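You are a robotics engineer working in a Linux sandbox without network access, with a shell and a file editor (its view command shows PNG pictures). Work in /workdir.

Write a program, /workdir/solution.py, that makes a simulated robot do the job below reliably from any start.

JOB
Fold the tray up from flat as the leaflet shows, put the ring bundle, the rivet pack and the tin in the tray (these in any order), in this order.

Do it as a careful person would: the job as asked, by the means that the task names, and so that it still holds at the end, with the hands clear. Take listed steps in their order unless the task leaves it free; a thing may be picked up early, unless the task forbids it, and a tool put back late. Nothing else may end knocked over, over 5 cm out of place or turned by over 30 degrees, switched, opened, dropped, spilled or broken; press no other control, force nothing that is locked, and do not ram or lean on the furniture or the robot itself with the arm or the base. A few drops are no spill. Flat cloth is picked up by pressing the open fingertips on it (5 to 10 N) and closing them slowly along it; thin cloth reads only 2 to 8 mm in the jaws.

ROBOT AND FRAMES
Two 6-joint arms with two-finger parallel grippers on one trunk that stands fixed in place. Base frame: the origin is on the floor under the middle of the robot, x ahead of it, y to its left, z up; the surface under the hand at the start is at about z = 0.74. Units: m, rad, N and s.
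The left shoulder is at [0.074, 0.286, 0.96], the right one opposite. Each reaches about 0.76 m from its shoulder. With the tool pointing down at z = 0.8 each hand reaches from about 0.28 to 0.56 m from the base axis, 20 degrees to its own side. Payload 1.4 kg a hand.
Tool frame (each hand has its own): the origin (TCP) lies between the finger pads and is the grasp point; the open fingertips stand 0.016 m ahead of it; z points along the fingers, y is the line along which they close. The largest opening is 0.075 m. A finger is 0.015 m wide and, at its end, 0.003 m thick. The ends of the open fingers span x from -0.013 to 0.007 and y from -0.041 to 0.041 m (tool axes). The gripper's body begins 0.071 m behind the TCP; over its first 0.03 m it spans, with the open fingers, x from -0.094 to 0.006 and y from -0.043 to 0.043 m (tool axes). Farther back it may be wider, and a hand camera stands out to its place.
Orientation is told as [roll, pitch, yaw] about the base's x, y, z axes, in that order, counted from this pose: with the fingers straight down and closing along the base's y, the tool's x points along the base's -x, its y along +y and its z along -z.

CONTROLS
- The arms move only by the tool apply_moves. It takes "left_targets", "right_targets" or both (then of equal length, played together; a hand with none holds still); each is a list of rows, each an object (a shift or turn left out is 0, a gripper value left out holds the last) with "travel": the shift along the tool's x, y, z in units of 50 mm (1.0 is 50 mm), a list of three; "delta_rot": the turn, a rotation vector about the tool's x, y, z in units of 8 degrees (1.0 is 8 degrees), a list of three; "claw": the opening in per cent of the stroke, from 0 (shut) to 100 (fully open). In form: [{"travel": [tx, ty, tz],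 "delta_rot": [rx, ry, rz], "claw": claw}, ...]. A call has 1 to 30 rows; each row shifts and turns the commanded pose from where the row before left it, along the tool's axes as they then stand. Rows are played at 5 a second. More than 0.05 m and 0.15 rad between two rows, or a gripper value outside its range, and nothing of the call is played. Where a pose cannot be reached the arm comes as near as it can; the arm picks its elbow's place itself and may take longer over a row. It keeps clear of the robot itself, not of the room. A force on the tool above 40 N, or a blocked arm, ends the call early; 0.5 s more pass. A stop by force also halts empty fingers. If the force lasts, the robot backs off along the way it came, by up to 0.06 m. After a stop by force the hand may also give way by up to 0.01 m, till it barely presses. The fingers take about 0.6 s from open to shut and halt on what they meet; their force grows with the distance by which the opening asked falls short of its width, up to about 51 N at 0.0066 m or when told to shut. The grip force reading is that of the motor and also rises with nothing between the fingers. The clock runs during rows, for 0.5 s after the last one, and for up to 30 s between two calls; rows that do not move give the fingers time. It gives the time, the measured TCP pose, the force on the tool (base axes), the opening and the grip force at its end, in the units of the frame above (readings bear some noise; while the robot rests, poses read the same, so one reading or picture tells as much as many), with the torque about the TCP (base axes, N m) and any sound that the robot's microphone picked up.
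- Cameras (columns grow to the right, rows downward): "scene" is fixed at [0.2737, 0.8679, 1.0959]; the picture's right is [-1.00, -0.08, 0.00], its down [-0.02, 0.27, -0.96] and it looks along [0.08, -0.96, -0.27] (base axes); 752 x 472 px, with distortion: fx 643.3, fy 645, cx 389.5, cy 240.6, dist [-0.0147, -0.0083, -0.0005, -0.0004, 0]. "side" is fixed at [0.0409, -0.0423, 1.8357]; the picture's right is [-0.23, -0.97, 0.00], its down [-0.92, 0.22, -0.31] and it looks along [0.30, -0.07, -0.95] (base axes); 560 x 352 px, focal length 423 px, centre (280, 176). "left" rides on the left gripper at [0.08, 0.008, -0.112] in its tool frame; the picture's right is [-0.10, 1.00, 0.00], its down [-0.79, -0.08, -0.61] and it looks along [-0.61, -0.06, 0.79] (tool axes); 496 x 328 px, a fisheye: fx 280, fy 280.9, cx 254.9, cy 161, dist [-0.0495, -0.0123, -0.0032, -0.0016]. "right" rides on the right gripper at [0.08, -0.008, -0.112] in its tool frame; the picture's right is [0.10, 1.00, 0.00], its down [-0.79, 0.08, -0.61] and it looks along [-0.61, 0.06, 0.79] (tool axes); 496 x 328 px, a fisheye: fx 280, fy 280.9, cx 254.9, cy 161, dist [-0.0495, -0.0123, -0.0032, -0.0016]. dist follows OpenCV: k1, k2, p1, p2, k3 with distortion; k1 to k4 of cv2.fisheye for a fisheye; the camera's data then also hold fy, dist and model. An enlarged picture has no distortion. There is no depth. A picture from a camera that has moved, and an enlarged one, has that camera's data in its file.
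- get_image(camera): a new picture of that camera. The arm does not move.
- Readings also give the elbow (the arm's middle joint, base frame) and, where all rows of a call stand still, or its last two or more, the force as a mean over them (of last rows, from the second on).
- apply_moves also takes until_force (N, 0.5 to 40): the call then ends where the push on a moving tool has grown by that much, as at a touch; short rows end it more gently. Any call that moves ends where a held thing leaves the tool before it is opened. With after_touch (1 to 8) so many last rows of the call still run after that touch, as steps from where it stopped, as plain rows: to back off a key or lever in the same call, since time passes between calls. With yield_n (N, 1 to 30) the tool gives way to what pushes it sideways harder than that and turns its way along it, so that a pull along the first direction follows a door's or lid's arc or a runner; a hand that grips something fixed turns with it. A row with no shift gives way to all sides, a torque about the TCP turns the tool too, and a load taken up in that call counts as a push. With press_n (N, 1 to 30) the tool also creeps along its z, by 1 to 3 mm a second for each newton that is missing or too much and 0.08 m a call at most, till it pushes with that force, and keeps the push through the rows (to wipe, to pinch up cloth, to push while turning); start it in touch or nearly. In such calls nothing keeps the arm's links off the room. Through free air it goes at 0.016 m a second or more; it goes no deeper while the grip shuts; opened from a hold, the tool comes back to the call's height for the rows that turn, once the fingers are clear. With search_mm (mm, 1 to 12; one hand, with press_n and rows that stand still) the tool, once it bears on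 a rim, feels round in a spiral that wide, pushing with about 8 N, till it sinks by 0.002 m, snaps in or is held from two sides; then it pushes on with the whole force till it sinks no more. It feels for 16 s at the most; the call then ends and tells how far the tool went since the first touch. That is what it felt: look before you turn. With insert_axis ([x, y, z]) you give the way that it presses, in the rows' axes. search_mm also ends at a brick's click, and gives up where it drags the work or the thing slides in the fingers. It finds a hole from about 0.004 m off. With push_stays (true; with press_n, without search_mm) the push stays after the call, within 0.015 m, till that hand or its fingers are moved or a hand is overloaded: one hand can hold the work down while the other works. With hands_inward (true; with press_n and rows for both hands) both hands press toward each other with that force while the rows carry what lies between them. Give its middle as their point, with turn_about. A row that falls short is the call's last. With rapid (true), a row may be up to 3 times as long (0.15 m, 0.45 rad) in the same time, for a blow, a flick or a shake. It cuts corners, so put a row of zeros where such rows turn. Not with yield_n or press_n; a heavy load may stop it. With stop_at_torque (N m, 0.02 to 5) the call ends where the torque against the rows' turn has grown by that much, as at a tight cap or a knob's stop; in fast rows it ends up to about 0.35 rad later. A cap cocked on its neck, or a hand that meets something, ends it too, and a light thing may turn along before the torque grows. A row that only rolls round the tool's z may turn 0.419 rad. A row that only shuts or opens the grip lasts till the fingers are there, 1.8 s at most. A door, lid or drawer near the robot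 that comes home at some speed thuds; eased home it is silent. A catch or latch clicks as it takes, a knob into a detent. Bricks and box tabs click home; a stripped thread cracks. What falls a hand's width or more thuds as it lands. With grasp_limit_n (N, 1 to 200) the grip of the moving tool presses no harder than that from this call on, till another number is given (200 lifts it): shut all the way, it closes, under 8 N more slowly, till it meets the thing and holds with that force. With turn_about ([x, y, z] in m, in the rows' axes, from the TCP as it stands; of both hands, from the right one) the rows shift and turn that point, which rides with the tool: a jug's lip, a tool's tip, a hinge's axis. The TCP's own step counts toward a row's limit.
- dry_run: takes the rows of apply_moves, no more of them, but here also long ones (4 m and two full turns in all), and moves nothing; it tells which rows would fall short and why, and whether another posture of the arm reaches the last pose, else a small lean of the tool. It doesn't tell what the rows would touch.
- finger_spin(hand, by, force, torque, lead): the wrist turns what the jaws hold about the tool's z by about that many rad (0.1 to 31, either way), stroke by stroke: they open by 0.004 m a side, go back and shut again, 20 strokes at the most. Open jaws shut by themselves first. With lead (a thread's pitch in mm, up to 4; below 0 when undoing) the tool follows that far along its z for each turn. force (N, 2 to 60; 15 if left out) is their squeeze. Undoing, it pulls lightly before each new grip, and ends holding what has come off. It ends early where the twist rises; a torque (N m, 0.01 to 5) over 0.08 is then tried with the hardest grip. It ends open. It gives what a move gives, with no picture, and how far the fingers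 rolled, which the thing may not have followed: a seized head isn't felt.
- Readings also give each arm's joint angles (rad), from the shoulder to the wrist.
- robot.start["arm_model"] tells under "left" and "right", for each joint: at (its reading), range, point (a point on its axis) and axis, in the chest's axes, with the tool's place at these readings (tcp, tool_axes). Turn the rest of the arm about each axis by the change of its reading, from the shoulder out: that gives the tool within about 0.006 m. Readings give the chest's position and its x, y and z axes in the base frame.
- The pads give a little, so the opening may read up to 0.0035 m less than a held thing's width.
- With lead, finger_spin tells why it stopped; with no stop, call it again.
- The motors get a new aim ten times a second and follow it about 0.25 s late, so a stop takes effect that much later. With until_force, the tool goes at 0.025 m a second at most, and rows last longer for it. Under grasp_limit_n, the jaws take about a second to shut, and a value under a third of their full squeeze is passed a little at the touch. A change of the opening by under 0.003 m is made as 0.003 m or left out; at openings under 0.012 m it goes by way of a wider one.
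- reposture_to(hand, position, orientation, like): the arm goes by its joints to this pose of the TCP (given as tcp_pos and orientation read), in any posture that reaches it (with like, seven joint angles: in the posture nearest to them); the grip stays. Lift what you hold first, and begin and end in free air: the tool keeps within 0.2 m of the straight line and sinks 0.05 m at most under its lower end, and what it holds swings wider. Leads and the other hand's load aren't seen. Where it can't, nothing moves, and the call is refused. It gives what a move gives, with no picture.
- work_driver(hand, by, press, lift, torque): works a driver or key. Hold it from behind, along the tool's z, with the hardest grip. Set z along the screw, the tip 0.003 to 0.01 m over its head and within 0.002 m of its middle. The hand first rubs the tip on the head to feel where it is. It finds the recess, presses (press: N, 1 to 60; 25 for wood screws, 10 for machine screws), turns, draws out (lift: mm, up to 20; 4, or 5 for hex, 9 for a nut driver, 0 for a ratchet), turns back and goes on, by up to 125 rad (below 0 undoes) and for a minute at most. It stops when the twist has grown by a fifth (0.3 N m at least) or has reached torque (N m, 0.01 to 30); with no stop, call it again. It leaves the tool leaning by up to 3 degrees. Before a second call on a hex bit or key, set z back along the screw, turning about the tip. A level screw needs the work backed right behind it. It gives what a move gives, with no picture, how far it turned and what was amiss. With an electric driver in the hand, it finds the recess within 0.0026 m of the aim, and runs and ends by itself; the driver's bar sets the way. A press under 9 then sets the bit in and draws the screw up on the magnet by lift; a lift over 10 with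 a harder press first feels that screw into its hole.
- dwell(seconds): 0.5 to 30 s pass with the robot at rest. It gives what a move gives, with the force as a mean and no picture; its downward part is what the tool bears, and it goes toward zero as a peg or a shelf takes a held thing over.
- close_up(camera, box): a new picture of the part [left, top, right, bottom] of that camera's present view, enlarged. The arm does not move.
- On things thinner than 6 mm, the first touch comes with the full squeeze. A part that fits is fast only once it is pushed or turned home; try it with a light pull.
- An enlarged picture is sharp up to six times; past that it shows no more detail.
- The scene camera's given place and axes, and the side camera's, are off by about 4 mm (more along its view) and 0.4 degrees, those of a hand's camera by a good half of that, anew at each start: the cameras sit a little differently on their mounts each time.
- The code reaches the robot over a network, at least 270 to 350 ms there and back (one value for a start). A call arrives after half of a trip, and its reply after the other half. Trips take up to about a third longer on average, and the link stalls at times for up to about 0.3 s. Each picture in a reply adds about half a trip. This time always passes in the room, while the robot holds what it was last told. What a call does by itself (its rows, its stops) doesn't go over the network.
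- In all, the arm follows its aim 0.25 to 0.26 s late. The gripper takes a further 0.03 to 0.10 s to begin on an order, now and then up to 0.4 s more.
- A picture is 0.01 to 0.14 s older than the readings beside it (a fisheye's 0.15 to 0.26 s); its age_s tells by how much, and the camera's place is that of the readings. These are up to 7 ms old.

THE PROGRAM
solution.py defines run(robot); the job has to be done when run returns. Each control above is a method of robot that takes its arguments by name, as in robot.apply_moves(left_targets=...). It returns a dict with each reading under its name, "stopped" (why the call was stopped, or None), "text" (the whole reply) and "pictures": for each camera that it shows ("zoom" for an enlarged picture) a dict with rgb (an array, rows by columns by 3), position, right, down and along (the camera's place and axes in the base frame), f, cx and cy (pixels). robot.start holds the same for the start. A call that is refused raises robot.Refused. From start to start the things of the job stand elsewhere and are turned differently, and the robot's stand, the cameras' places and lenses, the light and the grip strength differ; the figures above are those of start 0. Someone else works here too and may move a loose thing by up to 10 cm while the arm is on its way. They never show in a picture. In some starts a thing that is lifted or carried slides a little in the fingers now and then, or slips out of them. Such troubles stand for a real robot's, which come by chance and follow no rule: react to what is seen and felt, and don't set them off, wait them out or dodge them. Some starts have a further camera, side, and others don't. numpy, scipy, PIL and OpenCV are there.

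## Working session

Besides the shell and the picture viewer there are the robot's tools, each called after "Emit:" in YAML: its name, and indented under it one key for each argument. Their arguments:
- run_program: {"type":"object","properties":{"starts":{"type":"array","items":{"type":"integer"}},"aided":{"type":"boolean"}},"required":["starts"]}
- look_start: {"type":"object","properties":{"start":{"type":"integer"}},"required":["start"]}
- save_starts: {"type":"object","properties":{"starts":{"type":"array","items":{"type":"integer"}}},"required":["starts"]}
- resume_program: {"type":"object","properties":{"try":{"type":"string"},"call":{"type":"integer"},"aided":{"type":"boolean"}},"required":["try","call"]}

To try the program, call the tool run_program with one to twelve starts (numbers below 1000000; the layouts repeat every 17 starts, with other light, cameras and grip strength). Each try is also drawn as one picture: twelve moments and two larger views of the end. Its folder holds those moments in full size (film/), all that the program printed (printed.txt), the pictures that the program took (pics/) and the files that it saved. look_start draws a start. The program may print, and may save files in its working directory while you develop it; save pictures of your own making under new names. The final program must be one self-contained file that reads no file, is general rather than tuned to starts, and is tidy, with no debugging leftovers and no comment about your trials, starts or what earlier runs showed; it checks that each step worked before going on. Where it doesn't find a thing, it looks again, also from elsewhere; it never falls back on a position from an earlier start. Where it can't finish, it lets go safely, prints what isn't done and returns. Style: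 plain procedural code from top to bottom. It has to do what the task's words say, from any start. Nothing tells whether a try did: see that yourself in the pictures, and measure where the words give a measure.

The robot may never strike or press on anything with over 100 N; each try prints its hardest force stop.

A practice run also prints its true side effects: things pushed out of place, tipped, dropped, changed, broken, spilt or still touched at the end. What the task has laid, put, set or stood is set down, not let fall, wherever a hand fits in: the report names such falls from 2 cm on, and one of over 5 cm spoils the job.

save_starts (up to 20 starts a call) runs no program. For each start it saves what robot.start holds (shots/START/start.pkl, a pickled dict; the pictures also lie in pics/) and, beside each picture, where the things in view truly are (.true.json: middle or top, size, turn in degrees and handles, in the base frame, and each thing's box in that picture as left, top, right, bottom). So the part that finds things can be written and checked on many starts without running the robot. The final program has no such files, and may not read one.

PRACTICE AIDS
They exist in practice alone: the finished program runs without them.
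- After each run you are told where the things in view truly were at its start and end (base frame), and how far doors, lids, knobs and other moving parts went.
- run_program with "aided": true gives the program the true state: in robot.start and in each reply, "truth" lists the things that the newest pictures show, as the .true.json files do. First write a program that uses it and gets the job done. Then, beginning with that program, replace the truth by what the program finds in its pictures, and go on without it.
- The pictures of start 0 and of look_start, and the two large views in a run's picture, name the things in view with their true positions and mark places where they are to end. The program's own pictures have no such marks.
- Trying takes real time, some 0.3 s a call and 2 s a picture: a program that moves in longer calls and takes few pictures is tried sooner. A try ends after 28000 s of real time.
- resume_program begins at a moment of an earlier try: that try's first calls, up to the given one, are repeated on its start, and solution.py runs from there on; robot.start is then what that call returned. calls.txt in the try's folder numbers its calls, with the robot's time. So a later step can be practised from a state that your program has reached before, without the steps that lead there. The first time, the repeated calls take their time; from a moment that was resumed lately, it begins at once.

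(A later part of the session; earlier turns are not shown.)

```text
start 8: the program ran to its end; ended at 774 s after 329 calls; force stops 0; side effects: none; picture: runs/055_start8/film.png
truly, at the start (base frame, m): tray middle [0.48, -0.013, 0.741], turned 110.0 degrees; ring bundle middle [0.528, 0.342, 0.761], turned 106.0 degrees; tray inside top [0.476, -0.014, 0.742], turned 110.0 degrees; rivet pack middle [0.379, -0.35, 0.756], turned -60.0 degrees; tin middle [0.631, -0.267, 0.756], turned 141.0 degrees; tray right back ear middle [0.352, 0.077, 0.741], turned to 0.0 degrees (shut 90.0, open 0.0); tray left back ear middle [0.438, -0.164, 0.741], turned to 0.0 degrees (shut 90.0, open 0.0); tray right inner wall middle [0.418, 0.16, 0.741], turned to 0.0 degrees (shut 90.0, open 0.0); tray right wall top middle [0.428, 0.133, 0.741], turned to 0.0 degrees (shut 90.0, open 0.0); tray right outer wall middle [0.437, 0.107, 0.741], turned to 0.0 degrees (shut 90.0, open 0.0); tray back wall middle [0.393, -0.044, 0.741], turned to 0.0 degrees (shut 90.0, open 0.0); tray left outer wall middle [0.523, -0.132, 0.741], turned to 0.0 degrees (shut 90.0, open 0.0); tray left wall top middle [0.532, -0.159, 0.741], turned to 0.0 degrees (shut 90.0, open 0.0); tray left inner wall middle [0.542, -0.185, 0.741], turned to 0.0 degrees (shut 90.0, open 0.0); tray right front ear middle [0.522, 0.138, 0.741], turned to 0.0 degrees (shut 90.0, open 0.0); tray left front ear middle [0.608, -0.103, 0.741], turned to 0.0 degrees (shut 90.0, open 0.0)
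truly, at the end (base frame, m): tray middle [0.435, -0.007, 0.741], turned 87.0 degrees; ring bundle middle [0.434, 0.047, 0.763], turned 178.0 degrees; tray inside top [0.431, -0.007, 0.742], turned 87.0 degrees; rivet pack middle [0.429, -0.057, 0.758], turned -3.0 degrees; tin middle [0.429, 0.004, 0.758], turned -160.0 degrees; tray left wall top middle [0.431, -0.106, 0.793], turned to 88.5 degrees (shut 90.0, open 0.0); tray left back ear middle [0.394, -0.104, 0.765], turned to 89.6 degrees (shut 90.0, open 0.0); tray right wall top middle [0.44, 0.091, 0.793], turned to 88.5 degrees (shut 90.0, open 0.0); tray right back ear middle [0.403, 0.093, 0.765], turned to 89.6 degrees (shut 90.0, open 0.0); tray left outer wall middle [0.43, -0.108, 0.767], turned to 89.5 degrees (shut 90.0, open 0.0); tray left inner wall middle [0.431, -0.103, 0.767], turned to 90.7 degrees (shut 90.0, open 0.0); tray right outer wall middle [0.44, 0.094, 0.767], turned to 89.5 degrees (shut 90.0, open 0.0); tray right inner wall middle [0.44, 0.089, 0.767], turned to 91.7 degrees (shut 90.0, open 0.0); tray left front ear middle [0.468, -0.108, 0.766], turned to 89.6 degrees (shut 90.0, open 0.0); tray right front ear middle [0.477, 0.089, 0.766], turned to 89.6 degrees (shut 90.0, open 0.0); tray back wall middle [0.37, -0.004, 0.767], turned to 90.3 degrees (shut 90.0, open 0.0)
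truly, parts that move: tray right back ear turns from 90 (shut) to 0 (open) degrees: 0 at the start, -31.7 to 167.5 on the way, 89.6 at the end; tray left back ear turns from 90 (shut) to 0 (open) degrees: 0 at the start, -31.6 to 170.6 on the way, 89.6 at the end; tray right inner wall turns from 90 (shut) to 0 (open) degrees: 0 at the start, 0 to 107.9 on the way, 91.7 at the end; tray right wall top turns from 90 (shut) to 0 (open) degrees: 0 at the start, 0 to 134.5 on the way, 88.5 at the end; tray right outer wall turns from 90 (shut) to 0 (open) degrees: 0 at the start, 0 to 90.5 on the way, 89.5 at the end; tray back wall turns from 90 (shut) to 0 (open) degrees: 0 at the start, 0 to 152.2 on the way, 90.3 at the end; tray left outer wall turns from 90 (shut) to 0 (open) degrees: 0 at the start, 0 to 90.5 on the way, 89.5 at the end; tray left wall top turns from 90 (shut) to 0 (open) degrees: 0 at the start, 0 to 128.8 on the way, 88.5 at the end
The tray is folded and the three things are in it.

start 9: the program ran to its end; ended at 721 s after 308 calls; force stops 0; side effects: none; picture: runs/055_start9/film.png
truly, at the start (base frame, m): tray middle [0.387, 0.049, 0.741], turned -114.0 degrees; ring bundle middle [0.23, 0.241, 0.761], turned 176.0 degrees; tray inside top [0.391, 0.048, 0.742], turned -114.0 degrees; rivet pack middle [0.498, -0.154, 0.756], turned -112.0 degrees; tin middle [0.339, -0.24, 0.756], turned 1.0 degrees; tray left front ear middle [0.358, 0.203, 0.741], turned to 0.0 degrees (shut 90.0, open 0.0); tray left outer wall middle [0.44, 0.165, 0.741], turned to 0.0 degrees (shut 90.0, open 0.0); tray left wall top middle [0.451, 0.191, 0.741], turned to 0.0 degrees (shut 90.0, open 0.0); tray front wall middle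 [0.303, 0.088, 0.741], turned to 0.0 degrees (shut 90.0, open 0.0); tray left inner wall middle [0.463, 0.216, 0.741], turned to 0.0 degrees (shut 90.0, open 0.0); tray right inner wall middle [0.311, -0.117, 0.741], turned to 0.0 degrees (shut 90.0, open 0.0); tray left back ear middle [0.522, 0.128, 0.741], turned to 0.0 degrees (shut 90.0, open 0.0); tray right wall top middle [0.323, -0.092, 0.741], turned to 0.0 degrees (shut 90.0, open 0.0); tray right front ear middle [0.252, -0.029, 0.741], turned to 0.0 degrees (shut 90.0, open 0.0); tray right outer wall middle [0.334, -0.066, 0.741], turned to 0.0 degrees (shut 90.0, open 0.0); tray back wall middle [0.471, 0.011, 0.741], turned to 0.0 degrees (shut 90.0, open 0.0)
truly, at the end (base frame, m): tray middle [0.401, 0.012, 0.741], turned -89.0 degrees; ring bundle middle [0.398, 0.066, 0.763], turned -179.0 degrees; tray inside top [0.405, 0.012, 0.742], turned -89.0 degrees; rivet pack middle [0.404, -0.037, 0.758], turned -179.0 degrees; tin middle [0.4, 0.018, 0.758], turned 59.0 degrees; tray right wall top middle [0.404, -0.087, 0.793], turned to 88.4 degrees (shut 90.0, open 0.0); tray right front ear middle [0.367, -0.088, 0.766], turned to 89.6 degrees (shut 90.0, open 0.0); tray left wall top middle [0.399, 0.11, 0.793], turned to 88.7 degrees (shut 90.0, open 0.0); tray right outer wall middle [0.404, -0.089, 0.767], turned to 89.5 degrees (shut 90.0, open 0.0); tray left front ear middle [0.362, 0.109, 0.766], turned to 89.6 degrees (shut 90.0, open 0.0); tray right inner wall middle [0.404, -0.084, 0.767], turned to 90.8 degrees (shut 90.0, open 0.0); tray left outer wall middle [0.399, 0.113, 0.767], turned to 89.5 degrees (shut 90.0, open 0.0); tray left inner wall middle [0.399, 0.108, 0.767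], turned to 90.5 degrees (shut 90.0, open 0.0); tray right back ear middle [0.441, -0.086, 0.766], turned to 89.6 degrees (shut 90.0, open 0.0); tray left back ear middle [0.436, 0.111, 0.766], turned to 89.6 degrees (shut 90.0, open 0.0); tray front wall middle [0.335, 0.01, 0.767], turned to 89.9 degrees (shut 90.0, open 0.0)
truly, parts that move: tray left front ear turns from 90 (shut) to 0 (open) degrees: 0 at the start, -10.8 to 167.9 on the way, 89.6 at the end; tray left outer wall turns from 90 (shut) to 0 (open) degrees: 0 at the start, 0 to 90.5 on the way, 89.5 at the end; tray left wall top turns from 90 (shut) to 0 (open) degrees: 0 at the start, 0 to 128.3 on the way, 88.7 at the end; tray front wall turns from 90 (shut) to 0 (open) degrees: 0 at the start, 0 to 142.9 on the way, 89.9 at the end; tray left inner wall turns from 90 (shut) to 0 (open) degrees: 0 at the start, 0 to 104.5 on the way, 90.5 at the end; tray right inner wall turns from 90 (shut) to 0 (open) degrees: 0 at the start, 0 to 107.5 on the way, 90.8 at the end; tray left back ear turns from 90 (shut) to 0 (open) degrees: 0 at the start, -8.5 to 169.3 on the way, 89.6 at the end; tray right wall top turns from 90 (shut) to 0 (open) degrees: 0 at the start, 0 to 129.5 on the way, 88.4 at the end
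The tray is folded and the three things are in it.

start 11: the program ran to its end; ended at 741 s after 323 calls; force stops 0; side effects: none; picture: runs/055_start11/film.png
truly, at the start (base frame, m): tray middle [0.363, 0.011, 0.741], turned -79.0 degrees; ring bundle middle [0.554, 0.272, 0.761], turned 127.0 degrees; tray inside top [0.367, 0.011, 0.742], turned -79.0 degrees; rivet pack middle [0.51, -0.345, 0.756], turned -109.0 degrees; tin middle [0.318, -0.252, 0.756], turned 106.0 degrees; tray left outer wall middle [0.337, 0.135, 0.741], turned to 0.0 degrees (shut 90.0, open 0.0); tray left wall top middle [0.332, 0.163, 0.741], turned to 0.0 degrees (shut 90.0, open 0.0); tray left front ear middle [0.249, 0.118, 0.741], turned to 0.0 degrees (shut 90.0, open 0.0); tray left inner wall middle [0.326, 0.19, 0.741], turned to 0.0 degrees (shut 90.0, open 0.0); tray front wall middle [0.272, -0.008, 0.741], turned to 0.0 degrees (shut 90.0, open 0.0); tray left back ear middle [0.426, 0.154, 0.741], turned to 0.0 degrees (shut 90.0, open 0.0); tray back wall middle [0.453, 0.029, 0.741], turned to 0.0 degrees (shut 90.0, open 0.0); tray right front ear middle [0.299, -0.132, 0.741], turned to 0.0 degrees (shut 90.0, open 0.0); tray right wall top middle [0.394, -0.141, 0.741], turned to 0.0 degrees (shut 90.0, open 0.0); tray right inner wall middle [0.399, -0.169, 0.741], turned to 0.0 degrees (shut 90.0, open 0.0); tray right outer wall middle [0.388, -0.114, 0.741], turned to 0.0 degrees (shut 90.0, open 0.0)
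truly, at the end (base frame, m): tray middle [0.4, -0.009, 0.741], turned -89.0 degrees; ring bundle middle [0.399, 0.049, 0.763], turned -177.0 degrees; tray inside top [0.404, -0.008, 0.742], turned -89.0 degrees; rivet pack middle [0.402, -0.054, 0.758], turned -178.0 degrees; tin middle [0.402, -0.004, 0.758], turned 169.0 degrees; tray left wall top middle [0.398, 0.09, 0.793], turned to 87.3 degrees (shut 90.0, open 0.0); tray right wall top middle [0.402, -0.107, 0.793], turned to 88.5 degrees (shut 90.0, open 0.0); tray right front ear middle [0.365, -0.108, 0.766], turned to 89.6 degrees (shut 90.0, open 0.0); tray left front ear middle [0.361, 0.089, 0.766], turned to 89.6 degrees (shut 90.0, open 0.0); tray left outer wall middle [0.398, 0.092, 0.767], turned to 89.5 degrees (shut 90.0, open 0.0); tray right outer wall middle [0.402, -0.11, 0.767], turned to 89.5 degrees (shut 90.0, open 0.0); tray left inner wall middle [0.398, 0.088, 0.768], turned to 92.9 degrees (shut 90.0, open 0.0); tray right inner wall middle [0.402, -0.104, 0.767], turned to 90.7 degrees (shut 90.0, open 0.0); tray left back ear middle [0.435, 0.091, 0.766], turned to 89.6 degrees (shut 90.0, open 0.0); tray right back ear middle [0.439, -0.106, 0.766], turned to 89.6 degrees (shut 90.0, open 0.0); tray front wall middle [0.334, -0.01, 0.767], turned to 89.6 degrees (shut 90.0, open 0.0)
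truly, parts that move: tray left outer wall turns from 90 (shut) to 0 (open) degrees: 0 at the start, -0.1 to 90.5 on the way, 89.5 at the end; tray left wall top turns from 90 (shut) to 0 (open) degrees: 0 at the start, 0 to 121.3 on the way, 87.3 at the end; tray left front ear turns from 90 (shut) to 0 (open) degrees: 0 at the start, -17.6 to 167.3 on the way, 89.6 at the end; tray left inner wall turns from 90 (shut) to 0 (open) degrees: 0 at the start, 0 to 107.9 on the way, 92.9 at the end; tray front wall turns from 90 (shut) to 0 (open) degrees: 0 at the start, 0 to 145.5 on the way, 89.6 at the end; tray left back ear turns from 90 (shut) to 0 (open) degrees: 0 at the start, -1.1 to 168.1 on the way, 89.6 at the end; tray back wall turns from 90 (shut) to 0 (open) degrees: 0 at the start, 0 to 137.7 on the way, 89.4 at the end; tray right front ear turns from 90 (shut) to 0 (open) degrees: 0 at the start, -17.6 to 169.9 on the way, 89.6 at the end
The tray is folded and the three things are in it.

start 12: the program ran to its end; ended at 756 s after 321 calls; force stops 0; side effects: none; picture: runs/055_start12/film.png
truly, at the start (base frame, m): tray middle [0.388, 0.101, 0.741], turned 20.0 degrees; ring bundle middle [0.4, 0.445, 0.761], turned 48.0 degrees; tray inside top [0.386, 0.105, 0.742], turned 20.0 degrees; rivet pack middle [0.457, -0.263, 0.756], turned 93.0 degrees; tin middle [0.531, -0.059, 0.756], turned -35.0 degrees; tray back wall middle [0.357, 0.188, 0.741], turned to 0.0 degrees (shut 90.0, open 0.0); tray left back ear middle [0.237, 0.144, 0.741], turned to 0.0 degrees (shut 90.0, open 0.0); tray right back ear middle [0.477, 0.23, 0.741], turned to 0.0 degrees (shut 90.0, open 0.0); tray left outer wall middle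 [0.268, 0.059, 0.741], turned to 0.0 degrees (shut 90.0, open 0.0); tray left wall top middle [0.241, 0.049, 0.741], turned to 0.0 degrees (shut 90.0, open 0.0); tray right outer wall middle [0.507, 0.144, 0.741], turned to 0.0 degrees (shut 90.0, open 0.0); tray left inner wall middle [0.215, 0.04, 0.741], turned to 0.0 degrees (shut 90.0, open 0.0); tray right wall top middle [0.534, 0.154, 0.741], turned to 0.0 degrees (shut 90.0, open 0.0); tray front wall middle [0.419, 0.015, 0.741], turned to 0.0 degrees (shut 90.0, open 0.0); tray right inner wall middle [0.56, 0.163, 0.741], turned to 0.0 degrees (shut 90.0, open 0.0); tray left front ear middle [0.298, -0.027, 0.741], turned to 0.0 degrees (shut 90.0, open 0.0)
truly, at the end (base frame, m): tray middle [0.409, -0.001, 0.741], turned 89.0 degrees; ring bundle middle [0.409, 0.053, 0.763], turned 1.0 degrees; tray inside top [0.405, -0.001, 0.742], turned 89.0 degrees; rivet pack middle [0.408, -0.051, 0.758], turned -1.0 degrees; tin middle [0.409, 0.003, 0.758], turned 25.0 degrees; tray left wall top middle [0.407, -0.1, 0.793], turned to 88.5 degrees (shut 90.0, open 0.0); tray left back ear middle [0.37, -0.099, 0.766], turned to 89.6 degrees (shut 90.0, open 0.0); tray right wall top middle [0.41, 0.098, 0.793], turned to 88.3 degrees (shut 90.0, open 0.0); tray right back ear middle [0.373, 0.098, 0.766], turned to 89.6 degrees (shut 90.0, open 0.0); tray left outer wall middle [0.407, -0.102, 0.767], turned to 89.5 degrees (shut 90.0, open 0.0); tray left inner wall middle [0.407, -0.097, 0.767], turned to 91.0 degrees (shut 90.0, open 0.0); tray right outer wall middle [0.41, 0.1, 0.767], turned to 89.5 degrees (shut 90.0, open 0.0); tray right inner wall middle [0.41, 0.095, 0.767], turned to 90.9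 degrees (shut 90.0, open 0.0); tray left front ear middle [0.444, -0.1, 0.766], turned to 89.6 degrees (shut 90.0, open 0.0); tray right front ear middle [0.447, 0.097, 0.766], turned to 89.6 degrees (shut 90.0, open 0.0); tray back wall middle [0.342, 0.0, 0.767], turned to 89.4 degrees (shut 90.0, open 0.0)
truly, parts that move: tray back wall turns from 90 (shut) to 0 (open) degrees: 0 at the start, 0 to 145.6 on the way, 89.4 at the end; tray left back ear turns from 90 (shut) to 0 (open) degrees: 0 at the start, -17.7 to 168.5 on the way, 89.6 at the end; tray right back ear turns from 90 (shut) to 0 (open) degrees: 0 at the start, -17.7 to 166.9 on the way, 89.6 at the end; tray left outer wall turns from 90 (shut) to 0 (open) degrees: 0 at the start, 0 to 90.5 on the way, 89.5 at the end; tray left wall top turns from 90 (shut) to 0 (open) degrees: 0 at the start, 0 to 128.5 on the way, 88.5 at the end; tray right outer wall turns from 90 (shut) to 0 (open) degrees: 0 at the start, 0 to 90.5 on the way, 89.5 at the end; tray left inner wall turns from 90 (shut) to 0 (open) degrees: 0 at the start, 0 to 107.1 on the way, 91 at the end; tray right wall top turns from 90 (shut) to 0 (open) degrees: 0 at the start, 0 to 128.8 on the way, 88.3 at the end
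The tray is folded and the three things are in it.

start 13: the program ran to its end; ended at 727 s after 313 calls; force stops 0; side effects: none; picture: runs/055_start13/film.png
truly, at the start (base frame, m): tray middle [0.44, 0.003, 0.741], turned -91.0 degrees; ring bundle middle [0.335, 0.347, 0.761], turned -79.0 degrees; tray inside top [0.444, 0.003, 0.742], turned -91.0 degrees; rivet pack middle [0.609, -0.258, 0.756], turned -86.0 degrees; tin middle [0.34, -0.293, 0.756], turned 132.0 degrees; tray left front ear middle [0.351, 0.132, 0.741], turned to 0.0 degrees (shut 90.0, open 0.0); tray right front ear middle [0.347, -0.123, 0.741], turned to 0.0 degrees (shut 90.0, open 0.0); tray front wall middle [0.348, 0.004, 0.741], turned to 0.0 degrees (shut 90.0, open 0.0); tray left outer wall middle [0.442, 0.13, 0.741], turned to 0.0 degrees (shut 90.0, open 0.0); tray left wall top middle [0.442, 0.158, 0.741], turned to 0.0 degrees (shut 90.0, open 0.0); tray left inner wall middle [0.443, 0.186, 0.741], turned to 0.0 degrees (shut 90.0, open 0.0); tray right outer wall middle [0.438, -0.124, 0.741], turned to 0.0 degrees (shut 90.0, open 0.0); tray right wall top middle [0.437, -0.152, 0.741], turned to 0.0 degrees (shut 90.0, open 0.0); tray right inner wall middle [0.437, -0.18, 0.741], turned to 0.0 degrees (shut 90.0, open 0.0); tray left back ear middle [0.532, 0.129, 0.741], turned to 0.0 degrees (shut 90.0, open 0.0); tray back wall middle [0.532, 0.002, 0.741], turned to 0.0 degrees (shut 90.0, open 0.0)
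truly, at the end (base frame, m): tray middle [0.391, -0.004, 0.741], turned -93.0 degrees; ring bundle middle [0.392, 0.052, 0.763], turned -4.0 degrees; tray inside top [0.395, -0.005, 0.742], turned -93.0 degrees; rivet pack middle [0.386, -0.053, 0.758], turned 178.0 degrees; tin middle [0.386, 0.001, 0.758], turned -172.0 degrees; tray right wall top middle [0.387, -0.103, 0.793], turned to 88.3 degrees (shut 90.0, open 0.0); tray right front ear middle [0.35, -0.101, 0.766], turned to 89.6 degrees (shut 90.0, open 0.0); tray left wall top middle [0.396, 0.094, 0.793], turned to 88.5 degrees (shut 90.0, open 0.0); tray left front ear middle [0.359, 0.096, 0.766], turned to 89.6 degrees (shut 90.0, open 0.0); tray right outer wall middle [0.387, -0.105, 0.767], turned to 89.5 degrees (shut 90.0, open 0.0); tray right inner wall middle [0.387, -0.1, 0.767], turned to 90.9 degrees (shut 90.0, open 0.0); tray left outer wall middle [0.396, 0.097, 0.767], turned to 89.5 degrees (shut 90.0, open 0.0); tray left inner wall middle [0.396, 0.091, 0.767], turned to 90.7 degrees (shut 90.0, open 0.0); tray right back ear middle [0.424, -0.105, 0.766], turned to 89.6 degrees (shut 90.0, open 0.0); tray left back ear middle [0.433, 0.092, 0.766], turned to 89.6 degrees (shut 90.0, open 0.0); tray front wall middle [0.325, -0.001, 0.767], turned to 89.3 degrees (shut 90.0, open 0.0)
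truly, parts that move: tray left front ear turns from 90 (shut) to 0 (open) degrees: 0 at the start, -7.6 to 168.2 on the way, 89.6 at the end; tray right front ear turns from 90 (shut) to 0 (open) degrees: 0 at the start, -7.6 to 168.4 on the way, 89.6 at the end; tray front wall turns from 90 (shut) to 0 (open) degrees: 0 at the start, 0 to 141.3 on the way, 89.3 at the end; tray left outer wall turns from 90 (shut) to 0 (open) degrees: 0 at the start, 0 to 90.5 on the way, 89.5 at the end; tray left wall top turns from 90 (shut) to 0 (open) degrees: 0 at the start, 0 to 131 on the way, 88.5 at the end; tray left inner wall turns from 90 (shut) to 0 (open) degrees: 0 at the start, 0 to 105 on the way, 90.7 at the end; tray right outer wall turns from 90 (shut) to 0 (open) degrees: 0 at the start, 0 to 90.5 on the way, 89.5 at the end; tray right wall top turns from 90 (shut) to 0 (open) degrees: 0 at the start, 0 to 122.1 on the way, 88.3 at the end
The tray is folded and the three things are in it.

start 15: the program ran to its end; ended at 766 s after 346 calls; force stops 0; side effects: none; picture: runs/055_start15/film.png
truly, at the start (base frame, m): tray middle [0.317, -0.12, 0.741], turned -62.0 degrees; ring bundle middle [0.272, 0.271, 0.761], turned 23.0 degrees; tray inside top [0.32, -0.118, 0.742], turned -62.0 degrees; rivet pack middle [0.502, -0.309, 0.756], turned -29.0 degrees; tin middle [0.305, -0.348, 0.756], turned -127.0 degrees; tray left wall top middle [0.242, 0.017, 0.741], turned to 0.0 degrees (shut 90.0, open 0.0); tray left outer wall middle [0.256, -0.008, 0.741], turned to 0.0 degrees (shut 90.0, open 0.0); tray left inner wall middle [0.229, 0.041, 0.741], turned to 0.0 degrees (shut 90.0, open 0.0); tray left back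 ear middle [0.335, 0.036, 0.741], turned to 0.0 degrees (shut 90.0, open 0.0); tray left front ear middle [0.176, -0.051, 0.741], turned to 0.0 degrees (shut 90.0, open 0.0); tray back wall middle [0.397, -0.076, 0.741], turned to 0.0 degrees (shut 90.0, open 0.0); tray front wall middle [0.236, -0.164, 0.741], turned to 0.0 degrees (shut 90.0, open 0.0); tray right front ear middle [0.298, -0.275, 0.741], turned to 0.0 degrees (shut 90.0, open 0.0); tray right outer wall middle [0.377, -0.231, 0.741], turned to 0.0 degrees (shut 90.0, open 0.0); tray right wall top middle [0.391, -0.256, 0.741], turned to 0.0 degrees (shut 90.0, open 0.0); tray right inner wall middle [0.404, -0.281, 0.741], turned to 0.0 degrees (shut 90.0, open 0.0)
truly, at the end (base frame, m): tray middle [0.394, -0.001, 0.741], turned -91.0 degrees; ring bundle middle [0.394, 0.055, 0.763], turned 0.0 degrees; tray inside top [0.398, -0.002, 0.742], turned -91.0 degrees; rivet pack middle [0.394, -0.05, 0.758], turned -1.0 degrees; tin middle [0.393, 0.001, 0.758], turned -56.0 degrees; tray left wall top middle [0.396, 0.097, 0.793], turned to 89.0 degrees (shut 90.0, open 0.0); tray right wall top middle [0.392, -0.1, 0.793], turned to 88.3 degrees (shut 90.0, open 0.0); tray left front ear middle [0.359, 0.098, 0.766], turned to 89.6 degrees (shut 90.0, open 0.0); tray right front ear middle [0.355, -0.099, 0.766], turned to 89.6 degrees (shut 90.0, open 0.0); tray left outer wall middle [0.396, 0.1, 0.767], turned to 89.5 degrees (shut 90.0, open 0.0); tray right outer wall middle [0.392, -0.102, 0.767], turned to 89.5 degrees (shut 90.0, open 0.0); tray left inner wall middle [0.396, 0.095, 0.767], turned to 91.2 degrees (shut 90.0, open 0.0); tray right inner wall middle [0.392, -0.097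, 0.767], turned to 90.9 degrees (shut 90.0, open 0.0); tray right back ear middle [0.429, -0.101, 0.766], turned to 89.6 degrees (shut 90.0, open 0.0); tray left back ear middle [0.433, 0.096, 0.766], turned to 89.6 degrees (shut 90.0, open 0.0); tray front wall middle [0.328, 0.0, 0.767], turned to 89.3 degrees (shut 90.0, open 0.0)
truly, parts that move: tray left wall top turns from 90 (shut) to 0 (open) degrees: 0 at the start, 0 to 131.3 on the way, 89 at the end; tray left outer wall turns from 90 (shut) to 0 (open) degrees: 0 at the start, -0.6 to 90.5 on the way, 89.5 at the end; tray left inner wall turns from 90 (shut) to 0 (open) degrees: 0 at the start, 0 to 104.9 on the way, 91.2 at the end; tray left back ear turns from 90 (shut) to 0 (open) degrees: 0 at the start, -17.7 to 171.5 on the way, 89.6 at the end; tray left front ear turns from 90 (shut) to 0 (open) degrees: 0 at the start, -27.7 to 167.6 on the way, 89.6 at the end; tray back wall turns from 90 (shut) to 0 (open) degrees: 0 at the start, 0 to 145.3 on the way, 89.3 at the end; tray front wall turns from 90 (shut) to 0 (open) degrees: 0 at the start, 0 to 150 on the way, 89.3 at the end; tray right front ear turns from 90 (shut) to 0 (open) degrees: 0 at the start, -27.7 to 169.2 on the way, 89.6 at the end
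The tray is folded and the three things are in it.
```

```bash
cd /workdir; ls; wc -l src/*.py; cat build.sh
```

```text
__pycache__
build.sh
calfit.py
col.py
col2.py
col3.py
core.py
dev.py
devcfg.py
devcfg_stage1.py
devtail.py
exp.py
f0.txt
f1.txt
f12.txt
f2.txt
fake.py
ident.py
last.sh
lastpics.sh
lay.py
lib.py
main.py
mk.sh
mont.py
pics
probe.py
replay.py
runs
shots
solution.py
src
start0
steps.py
steps_029.py
steps_049.py
steps_t.py
sub.py
survey.py
t1.py
t2.py
t3.py
t4.py
t5.py
top.py
  309 src/a_motion.py
  405 src/b_vision.py
  272 src/c_things.py
  376 src/d_fold.py
 1362 total
#!/bin/bash
# ./build.sh -> dev solution (with devtail);  ./build.sh final -> clean solution
cd /workdir; cat src/a_motion.py src/b_vision.py src/c_things.py src/d_fold.py > main.py
if [ "$1" = final ]; then cp main.py solution.py; else cat main.py devtail.py > solution.py; fi
python3 -m py_compile solution.py
```

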